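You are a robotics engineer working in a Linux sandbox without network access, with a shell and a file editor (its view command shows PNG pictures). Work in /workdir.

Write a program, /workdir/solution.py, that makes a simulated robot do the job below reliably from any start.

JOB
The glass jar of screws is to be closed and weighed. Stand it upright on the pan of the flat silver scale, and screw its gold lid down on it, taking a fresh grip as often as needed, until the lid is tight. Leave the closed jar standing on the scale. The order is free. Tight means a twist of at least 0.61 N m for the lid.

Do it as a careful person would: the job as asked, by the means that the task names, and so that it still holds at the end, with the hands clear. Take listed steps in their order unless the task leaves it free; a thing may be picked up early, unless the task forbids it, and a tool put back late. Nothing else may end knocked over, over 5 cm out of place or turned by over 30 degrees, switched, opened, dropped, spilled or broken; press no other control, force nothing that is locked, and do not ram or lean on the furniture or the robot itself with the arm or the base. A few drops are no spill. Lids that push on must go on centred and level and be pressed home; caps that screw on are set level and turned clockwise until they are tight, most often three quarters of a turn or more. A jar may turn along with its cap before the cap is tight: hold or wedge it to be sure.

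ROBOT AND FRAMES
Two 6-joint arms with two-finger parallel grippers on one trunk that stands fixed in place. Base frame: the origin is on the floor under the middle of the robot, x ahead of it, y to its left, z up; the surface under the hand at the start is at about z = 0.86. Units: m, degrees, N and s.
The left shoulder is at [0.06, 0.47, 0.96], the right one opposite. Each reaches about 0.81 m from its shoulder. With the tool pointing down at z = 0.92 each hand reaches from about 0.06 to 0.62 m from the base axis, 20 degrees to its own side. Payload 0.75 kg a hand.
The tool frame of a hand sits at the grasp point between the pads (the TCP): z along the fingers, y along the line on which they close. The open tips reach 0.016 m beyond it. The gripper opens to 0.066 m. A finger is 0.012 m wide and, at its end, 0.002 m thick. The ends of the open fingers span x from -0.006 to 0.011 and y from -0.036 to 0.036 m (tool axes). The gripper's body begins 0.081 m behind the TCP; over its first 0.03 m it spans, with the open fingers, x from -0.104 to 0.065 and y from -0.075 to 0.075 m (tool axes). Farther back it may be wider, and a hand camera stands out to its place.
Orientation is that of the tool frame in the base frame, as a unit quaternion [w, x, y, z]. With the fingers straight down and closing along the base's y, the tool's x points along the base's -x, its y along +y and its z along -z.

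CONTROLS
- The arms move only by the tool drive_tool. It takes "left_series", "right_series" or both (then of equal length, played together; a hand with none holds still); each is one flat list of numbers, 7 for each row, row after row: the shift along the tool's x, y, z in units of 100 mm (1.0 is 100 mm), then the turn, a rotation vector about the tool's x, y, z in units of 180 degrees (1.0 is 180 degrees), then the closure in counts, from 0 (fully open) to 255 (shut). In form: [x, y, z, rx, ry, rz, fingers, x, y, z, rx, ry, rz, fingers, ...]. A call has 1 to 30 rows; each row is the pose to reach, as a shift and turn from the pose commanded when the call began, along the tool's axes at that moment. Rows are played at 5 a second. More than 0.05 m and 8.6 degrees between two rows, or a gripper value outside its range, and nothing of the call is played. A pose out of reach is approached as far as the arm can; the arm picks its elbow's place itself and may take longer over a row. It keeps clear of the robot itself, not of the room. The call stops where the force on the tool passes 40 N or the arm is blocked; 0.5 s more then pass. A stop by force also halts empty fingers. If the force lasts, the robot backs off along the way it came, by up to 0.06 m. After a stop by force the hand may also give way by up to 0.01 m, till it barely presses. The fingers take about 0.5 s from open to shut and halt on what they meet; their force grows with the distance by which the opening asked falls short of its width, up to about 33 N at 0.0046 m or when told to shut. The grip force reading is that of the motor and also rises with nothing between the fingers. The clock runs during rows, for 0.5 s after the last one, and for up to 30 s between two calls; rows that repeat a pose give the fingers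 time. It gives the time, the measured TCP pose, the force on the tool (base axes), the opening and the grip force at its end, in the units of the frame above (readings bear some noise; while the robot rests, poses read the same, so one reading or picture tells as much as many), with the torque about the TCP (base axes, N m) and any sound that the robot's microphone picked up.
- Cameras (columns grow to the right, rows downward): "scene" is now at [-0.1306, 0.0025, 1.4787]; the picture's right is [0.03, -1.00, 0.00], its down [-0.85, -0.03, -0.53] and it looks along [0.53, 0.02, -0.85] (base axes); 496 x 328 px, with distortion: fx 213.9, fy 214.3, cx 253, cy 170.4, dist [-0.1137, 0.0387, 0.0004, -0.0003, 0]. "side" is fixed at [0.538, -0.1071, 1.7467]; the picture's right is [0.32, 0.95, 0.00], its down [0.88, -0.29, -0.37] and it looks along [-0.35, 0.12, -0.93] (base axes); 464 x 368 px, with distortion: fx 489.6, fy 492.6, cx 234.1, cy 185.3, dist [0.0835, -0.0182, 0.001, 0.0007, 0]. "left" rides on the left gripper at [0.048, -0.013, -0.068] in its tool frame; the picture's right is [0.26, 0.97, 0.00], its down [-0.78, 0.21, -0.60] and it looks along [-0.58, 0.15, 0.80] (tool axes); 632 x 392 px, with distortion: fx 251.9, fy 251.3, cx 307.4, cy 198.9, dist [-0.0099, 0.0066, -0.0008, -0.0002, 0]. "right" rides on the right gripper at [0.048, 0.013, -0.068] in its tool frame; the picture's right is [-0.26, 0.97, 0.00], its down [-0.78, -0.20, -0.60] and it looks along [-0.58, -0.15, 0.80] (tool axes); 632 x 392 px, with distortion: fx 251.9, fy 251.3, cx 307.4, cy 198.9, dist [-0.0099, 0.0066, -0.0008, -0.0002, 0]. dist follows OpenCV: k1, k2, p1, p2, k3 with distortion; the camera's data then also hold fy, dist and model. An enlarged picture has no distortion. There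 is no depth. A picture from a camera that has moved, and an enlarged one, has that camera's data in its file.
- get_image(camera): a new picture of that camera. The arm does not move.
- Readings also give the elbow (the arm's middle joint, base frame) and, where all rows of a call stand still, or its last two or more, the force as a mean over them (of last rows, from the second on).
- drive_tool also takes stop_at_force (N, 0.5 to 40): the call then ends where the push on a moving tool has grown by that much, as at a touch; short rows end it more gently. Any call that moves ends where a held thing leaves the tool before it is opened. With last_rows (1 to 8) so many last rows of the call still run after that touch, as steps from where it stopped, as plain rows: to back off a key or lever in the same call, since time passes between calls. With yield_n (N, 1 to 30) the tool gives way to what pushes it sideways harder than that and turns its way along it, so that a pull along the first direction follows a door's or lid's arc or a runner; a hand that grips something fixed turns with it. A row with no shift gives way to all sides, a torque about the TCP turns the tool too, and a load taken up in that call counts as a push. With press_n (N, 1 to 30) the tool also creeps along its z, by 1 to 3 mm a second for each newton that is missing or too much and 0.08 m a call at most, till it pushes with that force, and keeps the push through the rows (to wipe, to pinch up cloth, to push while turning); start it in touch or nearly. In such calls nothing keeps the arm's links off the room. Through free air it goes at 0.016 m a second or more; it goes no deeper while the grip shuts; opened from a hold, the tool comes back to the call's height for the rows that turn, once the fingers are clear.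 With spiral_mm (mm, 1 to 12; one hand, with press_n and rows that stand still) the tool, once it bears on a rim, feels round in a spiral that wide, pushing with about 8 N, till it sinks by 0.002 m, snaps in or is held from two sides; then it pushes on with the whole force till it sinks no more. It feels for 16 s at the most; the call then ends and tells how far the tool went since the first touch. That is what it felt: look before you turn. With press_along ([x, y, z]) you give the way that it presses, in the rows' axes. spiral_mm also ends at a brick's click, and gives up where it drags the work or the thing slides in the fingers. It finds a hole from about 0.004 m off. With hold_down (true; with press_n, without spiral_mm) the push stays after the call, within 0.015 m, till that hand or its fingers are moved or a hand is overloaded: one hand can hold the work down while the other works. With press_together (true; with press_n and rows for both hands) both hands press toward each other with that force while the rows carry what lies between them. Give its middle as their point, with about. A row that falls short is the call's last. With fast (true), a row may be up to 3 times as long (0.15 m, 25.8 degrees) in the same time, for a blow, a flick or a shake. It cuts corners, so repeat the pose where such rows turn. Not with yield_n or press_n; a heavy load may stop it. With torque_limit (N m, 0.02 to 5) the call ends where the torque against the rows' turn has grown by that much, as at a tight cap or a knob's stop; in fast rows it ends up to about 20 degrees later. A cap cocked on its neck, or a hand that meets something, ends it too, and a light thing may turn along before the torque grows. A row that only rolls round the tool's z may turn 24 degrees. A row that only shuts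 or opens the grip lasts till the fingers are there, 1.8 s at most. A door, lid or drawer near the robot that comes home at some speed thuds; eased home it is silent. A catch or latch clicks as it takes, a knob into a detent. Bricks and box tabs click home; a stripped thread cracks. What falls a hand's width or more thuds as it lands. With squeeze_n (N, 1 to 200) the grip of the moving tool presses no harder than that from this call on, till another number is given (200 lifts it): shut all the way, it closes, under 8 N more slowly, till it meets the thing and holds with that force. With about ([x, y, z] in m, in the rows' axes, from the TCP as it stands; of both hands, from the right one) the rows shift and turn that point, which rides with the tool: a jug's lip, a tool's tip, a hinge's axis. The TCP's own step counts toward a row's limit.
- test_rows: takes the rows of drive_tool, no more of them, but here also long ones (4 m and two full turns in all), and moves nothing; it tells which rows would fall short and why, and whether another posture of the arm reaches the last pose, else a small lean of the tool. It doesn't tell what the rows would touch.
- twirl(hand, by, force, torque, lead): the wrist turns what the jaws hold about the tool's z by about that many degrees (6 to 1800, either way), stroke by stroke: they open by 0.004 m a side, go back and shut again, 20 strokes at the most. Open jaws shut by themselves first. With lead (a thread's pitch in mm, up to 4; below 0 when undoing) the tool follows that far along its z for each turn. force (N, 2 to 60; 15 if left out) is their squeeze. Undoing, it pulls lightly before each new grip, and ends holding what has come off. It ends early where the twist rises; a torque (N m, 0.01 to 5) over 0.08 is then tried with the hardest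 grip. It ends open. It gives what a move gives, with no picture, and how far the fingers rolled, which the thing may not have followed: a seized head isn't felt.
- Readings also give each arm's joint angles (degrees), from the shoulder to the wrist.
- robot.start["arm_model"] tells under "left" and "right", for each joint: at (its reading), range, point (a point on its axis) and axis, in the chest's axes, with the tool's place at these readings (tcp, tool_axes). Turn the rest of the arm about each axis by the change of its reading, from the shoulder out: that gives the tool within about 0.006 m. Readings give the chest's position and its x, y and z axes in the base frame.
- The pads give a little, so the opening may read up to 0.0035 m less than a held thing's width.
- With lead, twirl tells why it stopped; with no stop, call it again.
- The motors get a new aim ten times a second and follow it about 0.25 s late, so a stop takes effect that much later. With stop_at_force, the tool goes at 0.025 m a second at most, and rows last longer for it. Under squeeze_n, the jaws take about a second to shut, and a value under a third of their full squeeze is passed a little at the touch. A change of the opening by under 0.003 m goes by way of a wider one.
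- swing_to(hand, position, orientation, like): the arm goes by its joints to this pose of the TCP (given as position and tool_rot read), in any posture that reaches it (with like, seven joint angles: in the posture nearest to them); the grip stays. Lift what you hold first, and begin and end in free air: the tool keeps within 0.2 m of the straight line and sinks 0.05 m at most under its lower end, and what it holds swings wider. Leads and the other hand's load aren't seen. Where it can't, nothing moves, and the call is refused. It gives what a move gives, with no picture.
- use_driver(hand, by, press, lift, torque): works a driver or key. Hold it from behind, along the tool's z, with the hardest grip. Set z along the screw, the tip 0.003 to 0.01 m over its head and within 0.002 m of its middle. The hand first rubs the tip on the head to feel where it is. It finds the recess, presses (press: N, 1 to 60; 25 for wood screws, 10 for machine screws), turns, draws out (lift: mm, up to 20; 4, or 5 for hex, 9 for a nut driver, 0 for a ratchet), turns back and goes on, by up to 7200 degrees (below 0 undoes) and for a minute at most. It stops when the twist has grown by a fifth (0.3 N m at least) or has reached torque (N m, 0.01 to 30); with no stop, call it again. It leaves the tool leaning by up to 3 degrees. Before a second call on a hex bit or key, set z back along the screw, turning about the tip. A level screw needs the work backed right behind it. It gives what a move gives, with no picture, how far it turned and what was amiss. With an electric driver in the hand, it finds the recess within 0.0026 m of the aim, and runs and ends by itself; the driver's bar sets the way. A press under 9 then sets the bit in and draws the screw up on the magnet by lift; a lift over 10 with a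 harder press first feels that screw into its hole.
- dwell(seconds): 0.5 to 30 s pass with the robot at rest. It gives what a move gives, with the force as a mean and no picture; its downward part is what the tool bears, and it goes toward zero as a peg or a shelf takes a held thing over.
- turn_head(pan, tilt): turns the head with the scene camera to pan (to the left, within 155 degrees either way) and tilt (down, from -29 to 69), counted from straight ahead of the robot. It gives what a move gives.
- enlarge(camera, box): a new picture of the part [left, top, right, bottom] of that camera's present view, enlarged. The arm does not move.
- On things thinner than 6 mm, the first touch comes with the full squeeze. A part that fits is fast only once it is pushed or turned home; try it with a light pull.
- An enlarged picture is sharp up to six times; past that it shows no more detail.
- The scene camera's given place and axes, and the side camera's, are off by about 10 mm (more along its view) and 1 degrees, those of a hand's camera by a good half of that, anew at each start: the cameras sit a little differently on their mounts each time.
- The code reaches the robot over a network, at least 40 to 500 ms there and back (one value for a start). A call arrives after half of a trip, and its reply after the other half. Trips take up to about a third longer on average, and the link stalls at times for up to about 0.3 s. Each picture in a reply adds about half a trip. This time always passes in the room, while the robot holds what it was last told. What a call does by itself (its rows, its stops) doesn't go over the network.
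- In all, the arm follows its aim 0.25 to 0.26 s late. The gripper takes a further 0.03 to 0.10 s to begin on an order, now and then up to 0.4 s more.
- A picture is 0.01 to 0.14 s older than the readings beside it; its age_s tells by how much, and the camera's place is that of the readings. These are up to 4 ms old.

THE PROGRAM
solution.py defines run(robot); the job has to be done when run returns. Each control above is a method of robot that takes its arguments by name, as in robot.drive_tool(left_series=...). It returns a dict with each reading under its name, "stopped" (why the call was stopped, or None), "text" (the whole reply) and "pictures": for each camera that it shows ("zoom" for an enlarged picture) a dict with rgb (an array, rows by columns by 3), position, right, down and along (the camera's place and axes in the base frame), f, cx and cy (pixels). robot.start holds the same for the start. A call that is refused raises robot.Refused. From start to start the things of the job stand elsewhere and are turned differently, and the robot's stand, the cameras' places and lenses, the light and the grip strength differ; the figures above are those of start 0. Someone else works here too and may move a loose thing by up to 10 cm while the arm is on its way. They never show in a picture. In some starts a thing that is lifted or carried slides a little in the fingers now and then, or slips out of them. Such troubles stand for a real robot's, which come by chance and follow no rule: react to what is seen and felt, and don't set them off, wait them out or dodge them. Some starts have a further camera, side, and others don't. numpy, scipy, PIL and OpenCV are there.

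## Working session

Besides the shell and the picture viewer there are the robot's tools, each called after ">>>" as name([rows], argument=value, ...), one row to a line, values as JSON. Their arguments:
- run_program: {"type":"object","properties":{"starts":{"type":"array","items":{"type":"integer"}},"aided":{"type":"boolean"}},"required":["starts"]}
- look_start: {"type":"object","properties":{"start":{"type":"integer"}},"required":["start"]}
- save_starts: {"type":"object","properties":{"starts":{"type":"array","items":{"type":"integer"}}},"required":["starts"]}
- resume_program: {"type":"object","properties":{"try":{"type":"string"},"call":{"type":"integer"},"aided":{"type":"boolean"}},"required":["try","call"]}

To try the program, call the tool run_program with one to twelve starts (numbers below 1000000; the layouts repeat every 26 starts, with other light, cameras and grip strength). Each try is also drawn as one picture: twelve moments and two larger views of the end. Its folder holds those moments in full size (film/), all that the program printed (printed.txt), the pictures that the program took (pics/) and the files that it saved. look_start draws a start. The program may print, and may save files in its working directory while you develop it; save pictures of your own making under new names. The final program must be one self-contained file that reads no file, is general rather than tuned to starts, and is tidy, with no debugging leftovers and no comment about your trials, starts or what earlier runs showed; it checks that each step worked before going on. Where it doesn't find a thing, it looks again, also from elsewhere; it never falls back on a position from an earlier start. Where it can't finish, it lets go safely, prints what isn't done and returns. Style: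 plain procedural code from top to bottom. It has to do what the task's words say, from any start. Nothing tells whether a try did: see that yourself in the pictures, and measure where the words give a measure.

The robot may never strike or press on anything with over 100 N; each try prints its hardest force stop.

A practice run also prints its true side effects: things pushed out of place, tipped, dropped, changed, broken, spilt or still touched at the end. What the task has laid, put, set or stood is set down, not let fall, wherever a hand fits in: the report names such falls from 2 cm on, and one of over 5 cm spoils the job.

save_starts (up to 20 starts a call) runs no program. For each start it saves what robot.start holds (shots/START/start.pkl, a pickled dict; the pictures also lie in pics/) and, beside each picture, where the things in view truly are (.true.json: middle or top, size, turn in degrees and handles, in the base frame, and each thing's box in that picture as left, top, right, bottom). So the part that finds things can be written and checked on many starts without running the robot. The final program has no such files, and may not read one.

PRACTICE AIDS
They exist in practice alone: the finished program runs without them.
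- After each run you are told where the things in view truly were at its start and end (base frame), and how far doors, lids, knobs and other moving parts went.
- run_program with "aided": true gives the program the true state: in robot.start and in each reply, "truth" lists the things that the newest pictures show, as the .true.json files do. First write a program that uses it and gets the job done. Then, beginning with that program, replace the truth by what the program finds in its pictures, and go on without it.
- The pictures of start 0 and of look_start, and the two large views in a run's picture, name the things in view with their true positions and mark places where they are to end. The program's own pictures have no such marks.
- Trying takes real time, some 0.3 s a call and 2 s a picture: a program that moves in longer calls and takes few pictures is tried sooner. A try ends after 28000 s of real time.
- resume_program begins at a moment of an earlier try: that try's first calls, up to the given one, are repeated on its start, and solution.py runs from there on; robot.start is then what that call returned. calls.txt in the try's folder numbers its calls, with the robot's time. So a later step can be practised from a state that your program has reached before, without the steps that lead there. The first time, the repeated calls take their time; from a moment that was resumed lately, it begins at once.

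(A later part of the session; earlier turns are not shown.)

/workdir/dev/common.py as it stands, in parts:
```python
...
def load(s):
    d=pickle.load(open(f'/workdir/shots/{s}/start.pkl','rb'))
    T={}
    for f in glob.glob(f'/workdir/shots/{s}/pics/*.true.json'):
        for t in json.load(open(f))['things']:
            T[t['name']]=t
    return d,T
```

```bash
cd /workdir; for d in runs/010*; do echo $d; grep -v swing $d/out.txt | sed 's/seek.*//; s/  */ /g; s/rep.*//'; done; grep -A1 swing runs/010_start1/out.txt
```

```text
runs/010_start1
[np.float64(1.0), np.float64(1.0)]
 half [0.19 0.735 0.49 0.12 0.375 0.21 ] mid [-0.01 -0.67 -0.3 0.15 -0.16 0.07] 
 half [0.375 0.8 0.36 0.815 0.23 0.41 ] mid [-0.11 -0.73 -0.4 -0.15 -0.14 0.09] 
grip 26.0 24.4
 half [0.135 1.115 0.3 0.185 0.255 0.24 ] mid [ 0.05 -1.41 -0.41 0.08 -0.01 0.01] 
 half [0.165 1.235 0.33 0.095 0.285 0.305] mid [ 0.01 -1.61 -0.47 0.06 -0.1 -0.11] 
runs/010_start16
[np.float64(1.0), np.float64(0.984375)]
 half [0.055 0.68 0.455 0.275 0.27 0.16 ] mid [-0.04 -0.55 -0.41 0.07 -0. -0.09] 
 half [0.085 0.805 0.56 0.065 0.22 0.345] mid [-0.09 -0.6 -0.35 -0.27 -0.42 0.18] 
grip 25.0 26.2
 half [0.085 1.03 0.31 0.3 0.18 0.305] mid [ 0.07 -1.49 -0.22 -0. -0.1 -0.02] 
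26 look right [ 0.4314 -0.2473 0.9355] ax [-1.7 2.4] 
27 look right [ 0.4312 -0.2469 0.9355] ax [-1.4 2.2] 
29 look right [ 0.4326 -0.249 0.9354] ax [-1.4 1.3] 
30 look right [ 0.4326 -0.2489 0.9356] ax [-1.2 1.4] 
32 look right [ 0.4311 -0.2495 0.9357] ax [-1. 0.6] 
33 look right [ 0.4311 -0.2496 0.9359] ax [-1.5 0.8] 
 half [0.07 1.14 0.525 0.045 0.45 0.34 ] mid [-0.11 -1.64 -0.32 -0.16 -0.14 0.16] 
runs/010_start21
[np.float64(1.0), np.float64(1.0)]
 half [0.155 0.725 0.48 0.105 0.375 0.09 ] mid [-0.12 -0.72 -0.27 0.14 -0.05 -0.2 ] 
 half [0.18 0.69 0.405 0.36 0.2 0.145] mid [-0.01 -0.76 -0.37 0.22 0.01 -0.12] 
grip 22.5 26.0
 half [0.13 1.245 0.535 0.34 0.4 0.135] mid [ 0.01 -1.56 -0.28 0.04 -0. -0.07] 
 half [0.135 1.185 0.335 0.03 0.05 0.28 ] mid [ 0.04 -1.6 -0.28 -0.09 -0.31 -0.01] 
runs/010_start3
[np.float64(0.984375), np.float64(0.984375)]
 half [0.14 0.72 0.36 0.135 0.27 0.215] mid [-0.12 -0.59 -0.49 0.06 0.16 -0.04] 
 half [0.115 0.73 0.495 0.01 0.16 0.13 ] mid [ 0.02 -0.62 -0.45 -0.13 -0.23 -0.01] 
grip 26.2 23.0
 half [0.11 1.235 0.425 0.13 0.225 0.225] mid [ 0.07 -1.45 -0.34 0.03 -0.09 0.06] 
26 look right [ 0.2848 -0.1525 0.9355] ax [ 0.3 -0.6] 
27 look right [ 0.2848 -0.1524 0.9355] ax [ 0.4 -0.8] 
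29 look right [ 0.287 -0.1533 0.9352] ax [ 0.4 -1.9] 
30 look right [ 0.2869 -0.1532 0.9356] ax [ 0.6 -2. ] 
32 look right [ 0.2854 -0.1546 0.9359] ax [ 0.8 -3.8] 
33 look right [ 0.2849 -0.1543 0.9359] ax [ 0.7 -3.2] 
 half [0.085 1.255 0.43 0.09 0.09 0.285] mid [ 0.05 -1.56 -0.47 0.2 -0.24 -0.27] 
runs/010_start4
[np.float64(1.0), np.float64(0.96875)]
 half [0.125 0.78 0.515 0.21 0.34 0.185] mid [-0.11 -0.68 -0.31 0.04 0.03 -0.12] 
 half [0.215 0.53 0.465 0.285 0.635 0.04 ] mid [-0.22 -0.68 -0.34 -0.52 -0.25 0.4 ] 
grip 25.7 25.1
 half [0.135 1.23 0.575 0.155 0.345 0.085] mid [-0.08 -1.4 -0.35 0.09 -0.16 -0.07] 
26 look right [ 0.3451 -0.1898 0.9362] ax [-0.6 1.5] 
27 look right [ 0.3451 -0.1897 0.9363] ax [-0.3 1.3] 
29 look right [ 0.346 -0.1905 0.9361] ax [0.1 1. ] 
30 look right [ 0.346 -0.1905 0.9365] ax [0.5 0.9] 
32 look right [ 0.3449 -0.1919 0.9364] ax [-0.1 -0.5] 
33 look right [ 0.3449 -0.192 0.9363] ax [-0.2 -0. ] 
 half [0.07 1.335 0.57 0.225 0.365 0.385] mid [-0.1 -1.52 -0.27 -0.26 -0.45 0.22] 
runs/010_start5
[np.float64(1.0), np.float64(0.96875)]
 half [0.04 0.795 0.415 0.215 0.185 0.145] mid [ 0. -0.61 -0.29 0.14 -0.01 0. ] 
 half [0.155 0.715 0.465 0.225 0.38 0.055] mid [-0.07 -0.89 -0.35 -0.15 -0. 0.06] 
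grip 23.3 25.6
runs/010_start7
[np.float64(1.0), np.float64(0.96875)]
 half [0.135 0.805 0.585 0.265 0.375 0.145] mid [-0.02 -0.77 -0.1 0.12 -0.17 0.02] 
 half [0.22 0.59 0.485 0.055 0.37 0.105] mid [-0.54 -0.84 -0.43 -1.06 0.04 0.9 ] 
grip 25.9 25.3
 half [0.055 1.175 0.475 0.23 0.235 0.095] mid [ 0.14 -1.66 0.06 0.15 -0.2 0.02] 
26 look right [ 0.4244 -0.0705 0.9362] ax [-3.1 -0.1] 
27 look right [ 0.4243 -0.0705 0.9363] ax [-3.1 -0.2] 
29 look right [ 0.4243 -0.0711 0.9354] ax [-2.5 -0.7] 
30 look right [ 0.4243 -0.0711 0.9356] ax [-2.1 -0.7] 
32 look right [ 0.4236 -0.0725 0.9362] ax [-2.5 -2.3] 
33 look right [ 0.4236 -0.0726 0.9359] ax [-2.6 -2. ] 
 half [0.16 1.075 0.505 0.02 0.505 0.325] mid [ 0.01 -1.47 -0.4 0.04 -0.33 -0. ] 
runs/010_start9
[np.float64(1.0), np.float64(0.984375)]
 half [0.17 0.815 0.535 0.09 0.265 0.155] mid [-0.05 -0.62 -0.37 0.05 -0.06 0.05] 
 half [0.02 0.68 0.43 0.39 0.13 0.335] mid [-0.01 -0.65 -0.4 -0.05 -0.19 0.08] 
grip 25.9 25.7
 half [0.08 1.195 0.34 0.21 0.095 0.16 ] mid [ 0.02 -1.47 -0.35 0.09 -0.07 0.07] 
26 look right [ 0.4152 -0.2174 0.9345] ax [-1.2 3.4] 
27 look right [ 0.4153 -0.2174 0.9347] ax [-1.1 3.5] 
29 look right [ 0.4164 -0.218 0.9347] ax [-1. 2.3] 
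30 look right [ 0.4163 -0.218 0.9351] ax [-0.5 2.3] 
32 look right [ 0.4145 -0.2185 0.9353] ax [-0.6 1.2] 
33 look right [ 0.4145 -0.2186 0.9353] ax [-0.8 1.6] 
 half [0.15 1.145 0.435 0.01 0.405 0.185] mid [-0.01 -1.48 -0.48 0.03 -0.21 -0.11] 
right 0.25 swing lag [ 0.1 -1.5  0.2  0.1 -0.3  0. ] q [  5. -20. 103.  -0.  97.  -0.] t 2.1
   half [0.19  0.735 0.49  0.12  0.375 0.21 ] mid [-0.01 -0.67 -0.3   0.15 -0.16  0.07] rep [0.07 0.08 0.09 0.15 0.13 0.2 ]
left 0.4 swing lag [-0.1 -1.5  0.3  0.1 -0.9 -0.3] q [ 20. -15. 147.  -0. -32.  -0.] t 11.1
   half [0.375 0.8   0.36  0.815 0.23  0.41 ] mid [-0.11 -0.73 -0.4  -0.15 -0.14  0.09] rep [0.16 0.09 0.1  0.08 0.18 0.58]
--
right 0.5 swing lag [ 0.1 -0.3 -0.8  0.2  0.1  0.1] q [35. 30. 52. -0. 98. -0.] t 24.1
   half [0.135 1.115 0.3   0.185 0.255 0.24 ] mid [ 0.05 -1.41 -0.41  0.08 -0.01  0.01] rep [0.2  0.41 0.52 0.11 0.61 0.02]
left 0.68 swing lag [ 0.2 -0.2 -0.9 -0.  -0.  -0. ] q [ 70.  34.  85.  -0. -29.  -0.] t 34.4
   half [0.165 1.235 0.33  0.095 0.285 0.305] mid [ 0.01 -1.61 -0.47  0.06 -0.1  -0.11] rep [0.13 0.11 0.07 0.42 0.22 0.27]
```

```bash
cd /workdir; ls; ls dev runs | head -80; cat dev/lib0.py dev/kin.py dev/lib1.py
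```

```text
dev
pics
runs
shots
solution.py
start0
dev:
__pycache__
a.png
an1.py
an2.py
common.py
fing.py
kin.py
lib0.py
lib1.py
mont.py
txt.py
vis.py

runs:
003_start0
004_start0
004_start2
005_start6
006_start6
007_start2
008_start2
009_start2
010_start1
010_start16
010_start21
010_start3
010_start4
010_start5
010_start7
010_start9
import numpy as np, cv2, pickle
from scipy.spatial.transform import Rotation as Ro
np.set_printoptions(precision=4,suppress=True,linewidth=200)
class Log:
    def __init__(s,robot):
        s.r=robot; s.start=robot.start; s.Refused=robot.Refused; s.log=[('start',{},robot.start)]; s.now=dict(robot.start); s.T={}; s._t(robot.start); s.grip={'left':0,'right':0}
    def _t(s,r):
        for t in r.get('truth',[]) or []: s.T[t['name']]=t
    def __getattr__(s,n):
        def f(**k):
            r=getattr(s.r,n)(**k); s.log.append((n,k,r)); s._t(r)
            if 'clock' in r: s.now=r
            return r
        return f
    def save(s): pickle.dump(s.log,open('log.pkl','wb'))
def pose(r,h):
    q=r[h+'_tool_rot']; return np.array(r[h+'_position']),Ro.from_quat(list(q[1:])+[q[0]]).as_matrix()
def rv(R): return Ro.from_matrix(R).as_rotvec()
def rot(v): return Ro.from_rotvec(v).as_matrix()
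def Rz(a): return rot([0,0,np.radians(a)])
def Ry(a): return rot([0,np.radians(a),0])
DOWN=np.diag([-1.,1,-1])
def ori(yaw,pitch=90): return Rz(yaw)@Ry(pitch-90)@DOWN
def rows(R,h,p,Rt,step=0.03,astep=7,hold=0):
    p0,R0=pose(R.now,h)
    d=R0.T@(np.array(p)-p0); w=rv(R0.T@Rt)
    n=max(1,int(np.ceil(max(np.linalg.norm(d)/step,np.degrees(np.linalg.norm(w))/astep))))
    n=min(n,30-hold)
    out=[]
    for i in list(range(1,n+1))+[n]*hold: out+=list(d*i/n*10)+list(w*i/n/np.pi)+[R.grip[h]]
    return [float(x) for x in out]
def go(R,h,p,Rt,it=1,step=0.03,hold=0,**k):
    for i in range(it):
        r=R.drive_tool(**{h+'_series':rows(R,h,p,Rt,step,hold=hold)},**k)
        p1,R1=pose(r,h)
        print(len(R.log)-1,h,'t',r['clock'],'err mm',(p1-p)*1000,'deg',np.degrees(rv(R1@Rt.T)).round(2),'F',r[h+'_force'],'M',r[h+'_ft_torque'],'w',r[h+'_gripper_width'],'q',r[h+'_joint angles'],r['stopped'])
        if r['stopped']: break
    return r
def grip(R,h,c,**k):
    R.grip[h]=c
    r=R.drive_tool(**{h+'_series':[0,0,0,0,0,0,c]},**k)
    print(len(R.log)-1,h,'grip',c,r[h+'_gripper_width'],r[h+'_grasp_force'],r['stopped'],pose(r,h)[0])
    return r
def tr(R):
    for n in ['screw jar','lid']:
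        t=R.T.get(n); 
        if t: print('   ',n,{k:v for k,v in t.items() if k not in('name','size','box')})
SH={'left':np.array([.06,.47]),'right':np.array([.06,-.47])}
def az(h,p): d=np.array(p[:2])-SH[h]; return np.degrees(np.arctan2(d[1],d[0]))
from lib0 import *
J6=[0,1,3,4,5,6]
def fk(m,q,chest=np.array([0,0,0.96])):
    R=np.eye(3); t=chest.copy(); ax=[];pt=[]
    for j,a in zip(J6,q):
        w=np.array(m['axis'][j]); w/=np.linalg.norm(w); c=np.array(m['point'][j])
        ax.append(R@w); pt.append(R@c+t)
        Q=rot(w*(a-np.radians(m['at'][j]))); t=t+R@(c-Q@c); R=R@Q
    p=R@np.array(m['tcp'])+t
    U,_,V=np.linalg.svd(np.array(m['tool_axes']).T)
    J=np.array([np.r_[np.cross(a,p-c),a] for a,c in zip(ax,pt)]).T
    return p,R@U@V,J
def ik(m,p,R,q):
    q=q.copy()
    for i in range(30):
        p1,R1,J=fk(m,q); e=np.r_[p-p1,rv(R@R1.T)]
        if np.abs(e).max()<1e-6: break
        q+=np.clip(J.T@np.linalg.solve(J@J.T+1e-6*np.eye(6),e),-.3,.3)
    return q
def qs(r,h): return np.radians(np.array(r[h+'_joint angles'])[J6])
from kin import *
OUT=[]
def say(*a):
    with open('out.txt','a') as f: print(*a,file=f)
PL={h:np.radians([0.12,0.8,0.4,0.12,0.22,0.2]) for h in SH}
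SL={'left':np.zeros(6),'right':np.zeros(6)}
def move(R,h,p,Rt,step=0.03,hold=1,quiet=False,**k):
    m=R.start['arm_model'][h]; PLAY=PL[h]
    p0,R0=pose(R.now,h); q0=ik(m,p0,R0,qs(R.now,h))
    p=np.array(p,float); w=rv(R0.T@Rt)
    n=int(np.clip(np.ceil(max(np.linalg.norm(p-p0)/step,np.degrees(np.linalg.norm(w))/5)),2,30-hold))
    pc,Rc,_=fk(m,q0+SL[h]); q=q0; s=SL[h].copy(); out=[]
    for i in range(1,n+1):
        qn=ik(m,p0+(p-p0)*i/n,R0@rot(w*i/n),q)
        s=np.clip(s+np.clip((qn-q)*12,-PLAY,PLAY),-PLAY,PLAY); q=qn
        p1,R1,_=fk(m,q+s)
        out.append(np.r_[Rc.T@(p1-pc)*10,rv(Rc.T@R1)/np.pi,R.grip[h]])
    out+=[out[-1]]*hold
    r=R.drive_tool(**{h+'_series':np.ravel(out).tolist()},**k)
    p1,R1=pose(r,h); q1=ik(m,p1,R1,qs(r,h))
    if not r['stopped'] and np.abs(q-q0)[:3].max()<np.radians(6):
        rev=(np.abs(s-SL[h])>PLAY)*np.array([1,1,1,0,1,0]); PL[h]=np.clip(PLAY-rev*(q1-q)*np.sign(s-SL[h])*0.35,np.radians(.03),np.radians([.3,1.5,.8,.3,.6,.4])); s=s/PLAY*PL[h]; PLAY=PL[h]
    SL[h]=s if r['stopped'] else np.where(np.abs(q1-q0)>np.radians(0.2),s,np.clip(s+q-q1,-PLAY,PLAY))
    if not quiet: say(len(R.log)-1,h,'err',((p1-p)*1000).round(1),np.degrees(rv(R1@Rt.T)).round(1),'pl',np.degrees(PLAY)[[0,1,2,4]].round(2),'F',r[h+'_force'],r['stopped'] or '')
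    return r
def settle(R,h,p,Rt,tol=0.001,it=4,**k):
    for i in range(it):
        r=move(R,h,p,Rt,**k)
        if r['stopped'] or np.linalg.norm(pose(r,h)[0]-p)<tol: break
    return r
def grip(R,h,c,**k):
    R.grip[h]=c
    r=R.drive_tool(**{h+'_series':[0,0,0,0,0,0,c]},**k)
    say(len(R.log)-1,h,'grip',c,r[h+'_gripper_width'],r[h+'_grasp_force'],r['stopped'],pose(r,h)[0])
    return r
def tr(R):
    say('     ',*[(n,R.T[n]['centre'],R.T[n]['yaw'],R.T[n]['tilt'],R.T[n]['foot_top_z'],{k:v for k,v in R.T[n].items() if k not in('name','size','box','centre','yaw','tilt','foot_top_z')}) for n in ['screw jar','lid'] if n in R.T])

import re
def note(R,h='right'):
    r=R.now; p,Rt=pose(r,h)
    say(len(R.log)-1,R.log[-1][0],'t',r['clock'],p,'roll',r[h+'_joint angles'][6],'w',r['left_gripper_width'],r['right_gripper_width'],'F',r[h+'_force'],'M',r[h+'_ft_torque'],'LM',r['left_ft_torque'][2],[l for l in r['text'].split('\n') if not re.match(r'(left_|right_|chest|head|clock|\w+ joints allow)',l)])
def tr(R):
    say('     ',*[(n[-3:],R.T[n]['centre'],R.T[n]['yaw'],R.T[n]['tilt'],*R.T[n]['foot_top_z'],*[(k,v) for k,v in R.T[n].items() if k not in('name','size','box','centre','yaw','tilt','foot_top_z')]) for n in ['screw jar','lid'] if n in R.T])
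```

```bash
cd /workdir; cat dev/vis.py; cat dev/common.py dev/mont.py dev/txt.py; cat runs/007_start2/solution.py
```

```text
from lib1 import *
from scipy.ndimage import map_coordinates
def unit(v): return v/np.linalg.norm(v,axis=-1,keepdims=True)
def nominal(h):
    s=1 if h=='left' else -1
    U,_,V=np.linalg.svd(np.array([[0.256*s,-0.7756,-0.577],[0.9667,0.2053*s,0.153*s],[0,-0.5969,0.8023]]))
    return U@V,np.array([0.0475,-0.0126*s,-0.0678])
def proj(c,R,t,P):
    d=(P-t)@R; x=d[...,0]/d[...,2]; y=d[...,1]/d[...,2]; k1,k2,p1,p2,k3=c.get('dist',np.zeros(5)); r=x*x+y*y; g=1+r*(k1+r*(k2+r*k3))
    return np.stack([c['cx']+c['f']*(x*g+2*p1*x*y+p2*(r+2*x*x)),c['cy']+c.get('fy',c['f'])*(y*g+p1*(r+2*y*y)+2*p2*x*y)],-1)
def samp(g,S): return map_coordinates(g,[S[...,1],S[...,0]],order=1,mode='nearest')
EDGES=[((0.0080,0.0025,0.0145),(0.0122,0.0109,-0.0055),12),((-0.001,0.0,0.016),(0.007,0.0,0.016),8),((-0.0146,0.0034,-0.0195),(-0.0024,0.0,0.0145),12)]
def segs(w):
    P=[];T=[]
    for s in(-1,1):
        for a,b,n in EDGES:
            P.append((np.linspace(a,b,n)+[0,w/2,0])*[1,s,1]); T+=[(P[-1][-1]-P[-1][0])*s]*n
    return np.vstack(P),np.array(T)
def edges(g,u,n,rng):
    o=np.arange(-rng-1,rng+1.1,.25); pr=samp(g,u[:,None]+o[None,:,None]*n[:,None])
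    gr=pr[:,8:]-pr[:,:-8]; k=gr.argmax(1); i=np.arange(len(u))
    return u+o[k+4][:,None]*n, gr[i,k]*((k>0)&(k<gr.shape[1]-1))
def gn(f,x,sig,w,sc,x0=None):
    x0=np.zeros(len(x)) if x0 is None else x0
    for it in range(4):
        r=f(x); J=np.array([(f(x+d*1e-5)-r)/1e-5 for d in np.eye(len(x))]).T; W=w/(1+(r/sc)**2)
        H=J.T@(J*W[:,None])+np.diag(1/sig**2)
        x=x-np.linalg.solve(H,J.T@(W*r)+(x-x0)/sig**2)
    return x,f(x),H
def calib(c,h,w):
    R0,t0=nominal(h); P,T=segs(w); u=proj(c,R0,t0,P); t=unit(proj(c,R0,t0,P+T*.01)-u); n=np.c_[t[:,1],-t[:,0]]
    g=cv2.GaussianBlur(c['rgb'].astype(np.float32).mean(2),(0,0),0.7); b=cv2.GaussianBlur(np.clip(g,35,75),(0,0),1.5)
    G=np.mgrid[-12:13,-12:13,-20:21:2].reshape(3,-1).T*0.001@R0.T
    U=proj(c,R0,t0,P[None]-G[:,None]); x=np.r_[G[(samp(b,U+3*n)-samp(b,U-3*n)).sum(1).argmax()],0,0,0]
    for rng in(5,3,2):
        at=lambda x:proj(c,R0@rot(x[3:]),t0+x[:3],P)
        e,s=edges(g,at(x),n,rng); x,r,H=gn(lambda x:((at(x)-e)*n).sum(1),x,np.r_[[0.02]*3,[0.02]*3],(s>15)*1.,rng/5)
    return R0@rot(x[3:]),t0+x[:3],((s>15)&(np.abs(r)<.6)).mean()
def white(c):
    a=c['rgb'].reshape(-1,3).astype(float); m=a.mean(1); a=a[(m>70)&(a.max(1)<245)]; return np.median(a/a.mean(1,keepdims=True),0)
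def gold(c,wb):
    a=cv2.GaussianBlur(c['rgb'].astype(np.float32),(0,0),0.8)/np.float32(wb)
    return (np.minimum(a[...,0],a[...,1]*1.15)-a[...,2])/(a.mean(2)+100)
def hull(c,R,t,ctr,ax,rad,ht,N=90):
    e1=unit(np.cross(ax,[0.3,0.9,0.1])); a=np.linspace(0,2*np.pi,120,endpoint=False)[:,None]; cir=rad*(np.cos(a)*e1+np.sin(a)*np.cross(ax,e1))
    P=np.vstack([cir+ax*ht/2,cir-ax*ht/2]); u=proj(c,R,t,ctr+P); k=cv2.convexHull(u.astype(np.float32),returnPoints=False)[:,0]; k=np.r_[k,k[0]]
    d=np.diff(u[k],axis=0); L=np.r_[0,np.cumsum(np.linalg.norm(d,axis=1))]; s=np.linspace(0,L[-1],N,endpoint=False)
    Q=np.array([np.interp(s,L,P[k,j]) for j in range(3)]).T; d=unit(d[np.searchsorted(L,s,'right')-1])
    return Q,np.c_[d[:,1],-d[:,0]]
def fit(c,g,R,t,ctr,ax,rad,ht,sig,rngs=(0.008,0.004,0.002,0.001,0.001),dbg=None):
    x=np.zeros(6); ctr=np.array(ctr,float); ax=np.array(ax,float)
    for rg in rngs:
        A=rot(x[3:]); Q,n=hull(c,R,t,ctr+x[:3],A@ax,rad,ht); Q=Q@A
        at=lambda x:proj(c,R,t,ctr+x[:3]+Q@rot(x[3:]).T)
        rng=max(2,rg*c['f']/((ctr-t)@R[:,2])); e,s=edges(-g,at(x),n,rng); w=np.clip(s/0.05-0.4,0,1)
        x,r,H=gn(lambda x:((at(x)-e)*n).sum(1),x,np.array(sig),w,rng/5)
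    ok=(w>.3)&(np.abs(r)<rng/2.5)
    if dbg is not None: dbg.append((c['rgb'],at(x),e,ok))
    return ctr+x[:3],rot(x[3:])@ax,ok.mean(),np.abs(r[ok]).mean() if ok.any() else 9
def show(dbg,cols=6,S=260,out='/workdir/dev/a.png'):
    ims=[]
    for rgb,u,e,ok in dbg:
        m=(u.max(0)+u.min(0))/2; k=S/(np.ptp(u,axis=0).max()*1.35); M=np.array([[k,0,S/2-k*m[0]],[0,k,S/2-k*m[1]]])
        im=cv2.warpAffine(rgb[:,:,::-1],M,(S,S),flags=cv2.INTER_CUBIC)
        for a,o in zip(u,ok): cv2.circle(im,tuple(np.round((M[:,:2]@a+M[:,2])*16).astype(int)),10,(255,0,0) if o else (0,0,255),-1,cv2.LINE_AA,4)
        cv2.putText(im,str(len(ims)),(2,14),0,.5,(0,0,255)); ims.append(im)
    while len(ims)%cols: ims.append(ims[0]*0)
    cv2.imwrite(out,np.vstack([np.hstack(ims[i:i+cols]) for i in range(0,len(ims),cols)]))
def seek(c,g,R,t,ctr,ax,rad,ht,span,depth):
    Q,n=hull(c,R,t,ctr,ax,rad,ht,48); v=unit(ctr-t); a=unit(np.cross(v,R[:,1])); B=np.array([a,np.cross(v,a),v])
    G=np.mgrid[-span:span+1e-6:0.001,-span:span+1e-6:0.001,-depth:depth+1e-6:0.004].reshape(3,-1).T@B
    d=n*max(1.5,0.001*c['f']/((ctr-t)@R[:,2])); U=proj(c,R,t,ctr+G[:,None]+Q)
    s=np.clip(samp(g,U-d)-samp(g,U+d),-.08,.08).mean(1)
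    return ctr+G[s.argmax()],s.max()/.08
CAL={};WB={};DBG=[]
UP=np.array([0,0,1.])
RING=(0.0255,0.0015);LID=(0.0255,0.014)
def setup(R):
    for h in SH:
        c=R.start['pictures'][h]; CAL[h]=calib(c,h,R.start[h+'_gripper_width']); WB[h]=white(c)
def zoomh(R,h,P,rad):
    p,Rt=pose(R.now,h); Rc,t=Rt@CAL[h][0],p+Rt@CAL[h][1]; c=R.start['pictures'][h]
    u=proj(c,Rc,t,np.array(P)); s=rad*c['f']/((P-t)@Rc[:,2])
    box=np.clip(np.r_[u-s,u+s],0,[632,392,632,392]).astype(int).tolist()
    return R.enlarge(camera=h,box=box)['pictures']['zoom'],Rc,t
def zoomf(R,cam,P,rad):
    c=[r['pictures'][cam] for n,k,r in R.log if cam in r['pictures']][-1]
    Rc=np.c_[c['right'],c['down'],c['along']]; t=c['position']; H,W=c['rgb'].shape[:2]
    u=proj(c,Rc,t,np.array(P)); s=rad*c['f']/((P-t)@Rc[:,2])
    return R.enlarge(camera=cam,box=np.clip(np.r_[u-s,u+s],0,[W,H,W,H]).astype(int).tolist())
def look(R,h,P,shape,ax=UP,tilt=0.1,span=0.02):
    c,Rc,t=zoomh(R,h,P,0.03+span); g=gold(c,WB[h])
    P1,s=seek(c,g,Rc,t,np.array(P),ax,*shape,span,0.016)
    o=fit(c,g,Rc,t,P1,ax,*shape,[.05]*3+[tilt]*3,(.002,.0015,.001,.001),DBG)
    say(len(R.log)-1,'look',h,o[0].round(4),'ax',np.degrees(o[1][:2]).round(1),'seek %.2f ok %.2f r %.2f'%(s,*o[2:]))
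    return o[0],o[1]
import pickle,json,glob,numpy as np,cv2
def load(s):
    d=pickle.load(open(f'/workdir/shots/{s}/start.pkl','rb'))
    T={}
    for f in glob.glob(f'/workdir/shots/{s}/pics/*.true.json'):
        for t in json.load(open(f))['things']:
            T[t['name']]=t
    return d,T
import sys,cv2,numpy as np,os
def mont(files,cols=3,w=496,h=None,out='/workdir/dev/a.png',label=True):
    ims=[]
    for f in files:
        im=cv2.imread(f) if isinstance(f,str) else f
        hh=h or int(w*0.66)
        s=min(w/im.shape[1],hh/im.shape[0])
        im=cv2.resize(im,(int(im.shape[1]*s),int(im.shape[0]*s)),interpolation=cv2.INTER_AREA if s<1 else cv2.INTER_CUBIC)
        c=np.zeros((hh,w,3),np.uint8); c[:im.shape[0],:im.shape[1]]=im
        if isinstance(f,str) and label:
            p=f.split('/'); cv2.putText(c,(p[-3][4:] if len(p)>2 else '')+' '+p[-1][:-4],(3,14),0,0.45,(0,0,255),1)
        ims.append(c)
    while len(ims)%cols: ims.append(np.zeros_like(ims[0]))
    cv2.imwrite(out,np.vstack([np.hstack(ims[i:i+cols]) for i in range(0,len(ims),cols)]))
if __name__=='__main__':
    mont(sys.argv[3:],int(sys.argv[1]),int(sys.argv[2]))
import pickle,sys,re
L=pickle.load(open(sys.argv[1]+'/log.pkl','rb'))
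for i in map(int,sys.argv[2:]):
    n,k,r=L[i]; print(i,n,[l for l in r['text'].split('\n') if not re.match(r'(left_|right_|chest|head|clock)',l) or 'joint ang' in l])
import sys; sys.path.insert(0,'/workdir/dev')
from vis import *
def run(robot):
    R=Log(robot)
    try: main(R)
    finally: R.save(); show(DBG,6,240,'dbg.png')
def align(ax): return rot(np.cross(UP,ax))
def main(R):
    setup(R)
    move(R,'left',[0.28,0.3,1.1],ori(-30))
    R.turn_head(pan=-10,tilt=50); R.get_image(camera='scene')
    lid=np.r_[R.T['lid']['centre'][:2],0.8675]; ring=np.r_[R.T['screw jar']['centre'][:2],0.939]
    a=az('left',ring); u=Rz(a)[:,0]
    move(R,'right',ring+[0,0,0.05],ori(a+45)); rr,ax=look(R,'right',ring,RING); rr,ax=look(R,'right',rr,RING,span=0.004)
    move(R,'right',ring+[0,0,0.08],ori(a+45))
    O=ori(70)
    move(R,'right',lid+[0,0,0.14],O)
    move(R,'right',lid+[0,0,0.06],O); l,_=look(R,'right',lid,LID,tilt=0.005)
    settle(R,'right',l+[0,0,0.035]-O[:,0]*0.002,O); l,_=look(R,'right',l,LID,tilt=0.005,span=0.005)
    settle(R,'right',l+[0,0,0.0125]-O[:,0]*0.002,O); l,_=look(R,'right',l,LID,tilt=0.1,span=0.005)
    grip(R,'right',255); tr(R)
    p,Rt=pose(R.now,'right'); inh=Rt.T@(l-p); say('in hand',inh)
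    move(R,'right',l+[0,0,0.15],O)
    p,Rt=pose(R.now,'right'); l,lax=look(R,'right',p+Rt@inh,LID,span=0.005); inh=Rt.T@(l-p); say('in hand',inh,Rt.T@lax); tr(R)
    move(R,'right',ring+u*0.1+[0,0,0.08],ori(a+45))
    OL=ori(a,15)
    move(R,'left',ring-u*0.1+[0,0,0.1],ori(a,20))
    move(R,'left',ring-u*0.06+[0,0,0.01],OL); rl,ax=look(R,'left',ring,RING)
    OL=align(ax)@ori(a,15)
    settle(R,'left',rl+[0,0,0.01]-u*0.005,OL); rl,ax=look(R,'left',rl,RING,ax,span=0.006)
    OL=align(ax)@ori(a,15)
    settle(R,'left',rl+ax*0.003-u*0.005,OL); rl,ax=look(R,'left',rl,RING,ax,span=0.006)
    settle(R,'left',rl-ax*0.022-u*0.005,OL,step=0.008); look(R,'left',rl,RING,ax,span=0.006); tr(R)
    grip(R,'left',255); R.get_image(camera='left'); tr(R)
    O=ori(a+45)
    settle(R,'right',rr+[0,0,0.05]-O@inh,O); R.get_image(camera='right'); R.get_image(camera='left'); tr(R)
    settle(R,'right',rr+[0,0,0.028]-O@inh,O); R.get_image(camera='right'); R.get_image(camera='left'); zoomf(R,'scene',ring+[0,0,.03],0.1); tr(R)
```

View /workdir/start0/pics/000_scene.png

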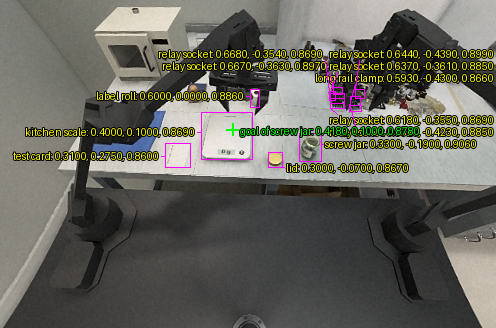

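```bash
cd /workdir; cat runs/009_start2/solution.py; cat runs/008_start2/solution.py; cat solution.py; python3 -c "
import pickle
L=pickle.load(open('runs/010_start1/log.pkl','rb'))
for i,(n,k,r) in enumerate(L): print(i,n,{a:b for a,b in k.items() if 'series' not in a},{c:v['rgb'].shape for c,v in r['pictures'].items()})
"; nproc; python3 dev/mont.py 3 496 runs/010_start{1,3,4,5,7,9}/pics/*scene.png; ls runs/010_start1/pics
```

```text
import sys; sys.path.insert(0,'/workdir/dev')
from vis import *
def run(robot):
    R=Log(robot)
    try: main(R)
    finally: R.save()
def line(R):
    r=R.now; j=R.T['screw jar']; l=R.T['lid']
    y=lambda h:np.degrees(np.arctan2(-pose(r,h)[1][0,1],pose(r,h)[1][1,1])).round(1)
    say(len(R.log)-1,'yawR',y('right'),'yawL',y('left'),'lid',l['yaw'],'jar',j['yaw'],j['centre'],j['tilt'],'L',np.round(r['left_position'],3),'w',r['left_gripper_width'],r['right_gripper_width'],'M',r['right_ft_torque'][2],r['left_ft_torque'][2],r['stopped'] or '')
def main(R):
    R.get_image(camera='scene'); line(R)
    R.drive_tool(right_series=sum([[0,0,0,0,0,i*5/180,255] for i in range(1,7)],[])); line(R)
    for k in range(20):
        R.drive_tool(right_series=[0,0,0,0,0,4/180,255]); line(R)
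        if R.now['stopped']: break
    R.dwell(seconds=3); line(R); note(R)
    for k in range(4):
        R.drive_tool(right_series=[0,0,0,0,0,-2/180,255]); line(R)
import sys; sys.path.insert(0,'/workdir/dev')
from vis import *
def run(robot):
    R=Log(robot)
    try: main(R)
    finally: R.save()
def main(R):
    R.start=pickle.load(open('/workdir/runs/007_start2/log.pkl','rb'))[0][2]
    R.grip={'left':255,'right':255}
    R.get_image(camera='scene');tr(R)
    p,Rt=pose(R.now,'left'); R.drive_tool(left_series=list(Rt.T@[0,0,-.25])+[0,0,0,255]); note(R,'left'); tr(R)
    R.drive_tool(right_series=[0,0,0,0,0,0,255]*15,press_n=5); note(R); tr(R)
    R.get_image(camera='left')
    R.drive_tool(right_series=[0,0,0,0,0,0,255]*10,press_n=8,spiral_mm=5); note(R); tr(R)
    R.get_image(camera='left')
    for k in range(7):
        R.drive_tool(right_series=sum([[0,0,0,0,0,i*7.5/180,255] for i in range(1,13)],[]),press_n=4,torque_limit=0.8); note(R); tr(R)
        R.get_image(camera='left'); zoomf(R,'scene',np.array([.372,-.142,.98]),.1)
        if R.now['stopped']: break
        grip(R,'right',0); tr(R)
        R.drive_tool(right_series=sum([[0,0,0,0,0,-i*15/180,0] for i in range(1,7)],[])); note(R)
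        grip(R,'right',255); tr(R)
import sys; sys.path.insert(0,'/workdir/dev')
from vis import *
def run(robot):
    R=Log(robot)
    try: main(R)
    finally: R.save(); show(DBG,6,240,'dbg.png')
def polar(h,a,r,z): return np.r_[SH[h]+r*Rz(a)[:2,0],z]
def quat(Rt): q=Ro.from_matrix(Rt).as_quat(); return [q[3],*q[:3]]
def wig(R,h,a,r,z,pit,like):
    p=polar(h,a,r,z); Rt=ori(a,pit); m=R.start['arm_model'][h]
    q=ik(m,p,Rt,np.radians(like))
    R.swing_to(hand=h,position=p.tolist(),orientation=[float(x) for x in quat(Rt)],like=np.insert(np.degrees(q),2,0).tolist())
    say(h,r,'swing lag',np.degrees(q-qs(R.now,h)).round(1),'q',np.degrees(q).round(),'t',R.now['clock'])
    c=q; lag=[]
    for d in [2,-2,2,-2]:
        c1=q+np.radians(d)*np.array([1,1,-1,1,1,1]); p0,R0,_=fk(m,c); out=[]
        for f in [.33,.67,1,1]:
            p1,R1,_=fk(m,c+(c1-c)*f); out+=list(R0.T@(p1-p0)*10)+list(rv(R0.T@R1)/np.pi)+[0]
        rr=R.drive_tool(**{h+'_series':[float(x) for x in out]}); c=c1
        lag.append(np.degrees(c-ik(m,*pose(rr,h),qs(rr,h)))/2+np.degrees(c-qs(rr,h))/2)
    lag=np.array(lag); say('   half',np.abs(lag[0::2].mean(0)-lag[1::2].mean(0)).round(2)/2,'mid',lag.mean(0).round(2),'rep',np.abs(lag[:2]-lag[2:]).max(0).round(2))
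def main(R):
    setup(R); say([CAL[h][2] for h in SH])
    wig(R,'right',5,0.25,1.1,90,[5,-20,100,0,97,0])
    wig(R,'left',-20,0.40,1.03,10,[20,-10,140,0,-30,0])
    r=R.drive_tool(left_series=[0]*6+[255],right_series=[0]*6+[255]); say('grip',r['left_grasp_force'],r['right_grasp_force'])
    R.drive_tool(left_series=[0]*7,right_series=[0]*7)
    R.turn_head(pan=0,tilt=50); R.get_image(camera='scene')
    for y in [-.25,-.03,.19]: zoomf(R,'scene',np.array([.4,y,.88]),.16)
    ring=np.r_[R.T['screw jar']['centre'][:2],0.939]
    zoomf(R,'scene',ring,.07); zoomf(R,'scene',np.array(R.T['lid']['centre']),.07)
    wig(R,'right',35,0.5,1.03,90,[35,20,70,0,90,0])
    a=az('right',ring); d=np.linalg.norm(ring[:2]-SH['right'])
    if d<.54:
        for yaw in [a+60,a-30,a-120]:
            move(R,'right',ring+[0,0,0.055],ori(yaw),quiet=True); rr,ax=look(R,'right',ring,RING); rr,ax=look(R,'right',rr,RING,span=0.004)
    move(R,'right',polar('right',5,.3,1.1),ori(0),quiet=True)
    wig(R,'left',-70,0.68,1.03,0,[70,30,90,0,-20,0])
0 start {} {'scene': (328, 496, 3), 'right': (392, 632, 3), 'left': (392, 632, 3), 'side': (368, 464, 3)}
1 swing_to {'hand': 'right', 'position': [0.3090486745229364, -0.44821106431308544, 1.1], 'orientation': [0.0, -0.04361938736533599, 0.9990482215818577, 0.0], 'like': [4.985668873740583, -20.160044875021523, 0.0, 102.9600927410302, -0.0030098983043663533, 97.24373127214486, -0.06813987135460343]} {}
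2 drive_tool {} {}
3 drive_tool {} {}
4 drive_tool {} {}
5 drive_tool {} {}
6 swing_to {'hand': 'left', 'position': [0.43587704831436336, 0.3331919426697325, 1.03], 'orientation': [0.633022221559489, 0.13302222155948898, 0.754406506735489, -0.11161889704894963], 'like': [19.995299858176228, -14.977347109543935, 0.0, 146.86217868302992, -0.0075362438798190785, -31.84199600434189, -0.04199810558189678]} {}
7 drive_tool {} {}
8 drive_tool {} {}
9 drive_tool {} {}
10 drive_tool {} {}
11 drive_tool {} {}
12 drive_tool {} {}
13 turn_head {'pan': 0, 'tilt': 50} {}
14 get_image {'camera': 'scene'} {'scene': (328, 496, 3)}
15 enlarge {'camera': 'scene', 'box': [277, 123, 367, 213]} {'zoom': (324, 496, 3)}
16 enlarge {'camera': 'scene', 'box': [216, 123, 306, 213]} {'zoom': (324, 496, 3)}
17 enlarge {'camera': 'scene', 'box': [154, 123, 244, 213]} {'zoom': (324, 496, 3)}
18 enlarge {'camera': 'scene', 'box': [261, 115, 300, 153]} {'zoom': (324, 496, 3)}
19 enlarge {'camera': 'scene', 'box': [238, 161, 278, 202]} {'zoom': (324, 496, 3)}
20 swing_to {'hand': 'right', 'position': [0.46957602214449595, -0.18321178182447695, 1.03], 'orientation': [0.0, -0.3007057995042731, 0.9537169507482269, 0.0], 'like': [34.99411240399214, 30.342897722244313, 0.0, 51.81313025728914, -0.002999045161134917, 97.8877509328659, -0.05971861135024964]} {}
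21 drive_tool {} {}
22 drive_tool {} {}
23 drive_tool {} {}
24 drive_tool {} {}
25 drive_tool {} {}
26 swing_to {'hand': 'left', 'position': [0.2925736974614548, -0.16899098213441777, 1.03], 'orientation': [0.5792279653395691, 0.4055797876726389, 0.5792279653395693, -0.4055797876726388], 'like': [69.99546311520452, 34.107931580388154, 0.0, 84.75006476355381, -0.007479066486093441, -28.81516077494003, -0.04201369058420926]} {}
27 drive_tool {} {}
28 drive_tool {} {}
29 drive_tool {} {}
30 drive_tool {} {}
2
000_left.json
000_left.png
000_right.json
000_right.png
000_scene.json
000_scene.png
000_side.json
000_side.png
017_scene.json
017_scene.png
018_zoom.json
018_zoom.png
019_zoom.json
019_zoom.png
020_zoom.json
020_zoom.png
021_zoom.json
021_zoom.png
022_zoom.json
022_zoom.png
```

```bash
cd /workdir; python3 dev/mont.py 3 496 runs/010_start1/pics/0{17,18,19,20,21,22}*.png runs/010_start5/pics/0{17,18,19,20,21,22}*.png
```

```text
[ WARN:0@0.089] global loadsave.cpp:275 findDecoder imread_('runs/010_start5/pics/022*.png'): can't open/read file: check file path/integrity
Traceback (most recent call last):
  File "/workdir/dev/mont.py", line 16, in <module>
    mont(sys.argv[3:],int(sys.argv[1]),int(sys.argv[2]))
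    ~~~~^^^^^^^^^^^^^^^^^^^^^^^^^^^^^^^^^^^^^^^^^^^^^^^^
  File "/workdir/dev/mont.py", line 7, in mont
    s=min(w/im.shape[1],hh/im.shape[0])
            ^^^^^^^^
AttributeError: 'NoneType' object has no attribute 'shape'
```

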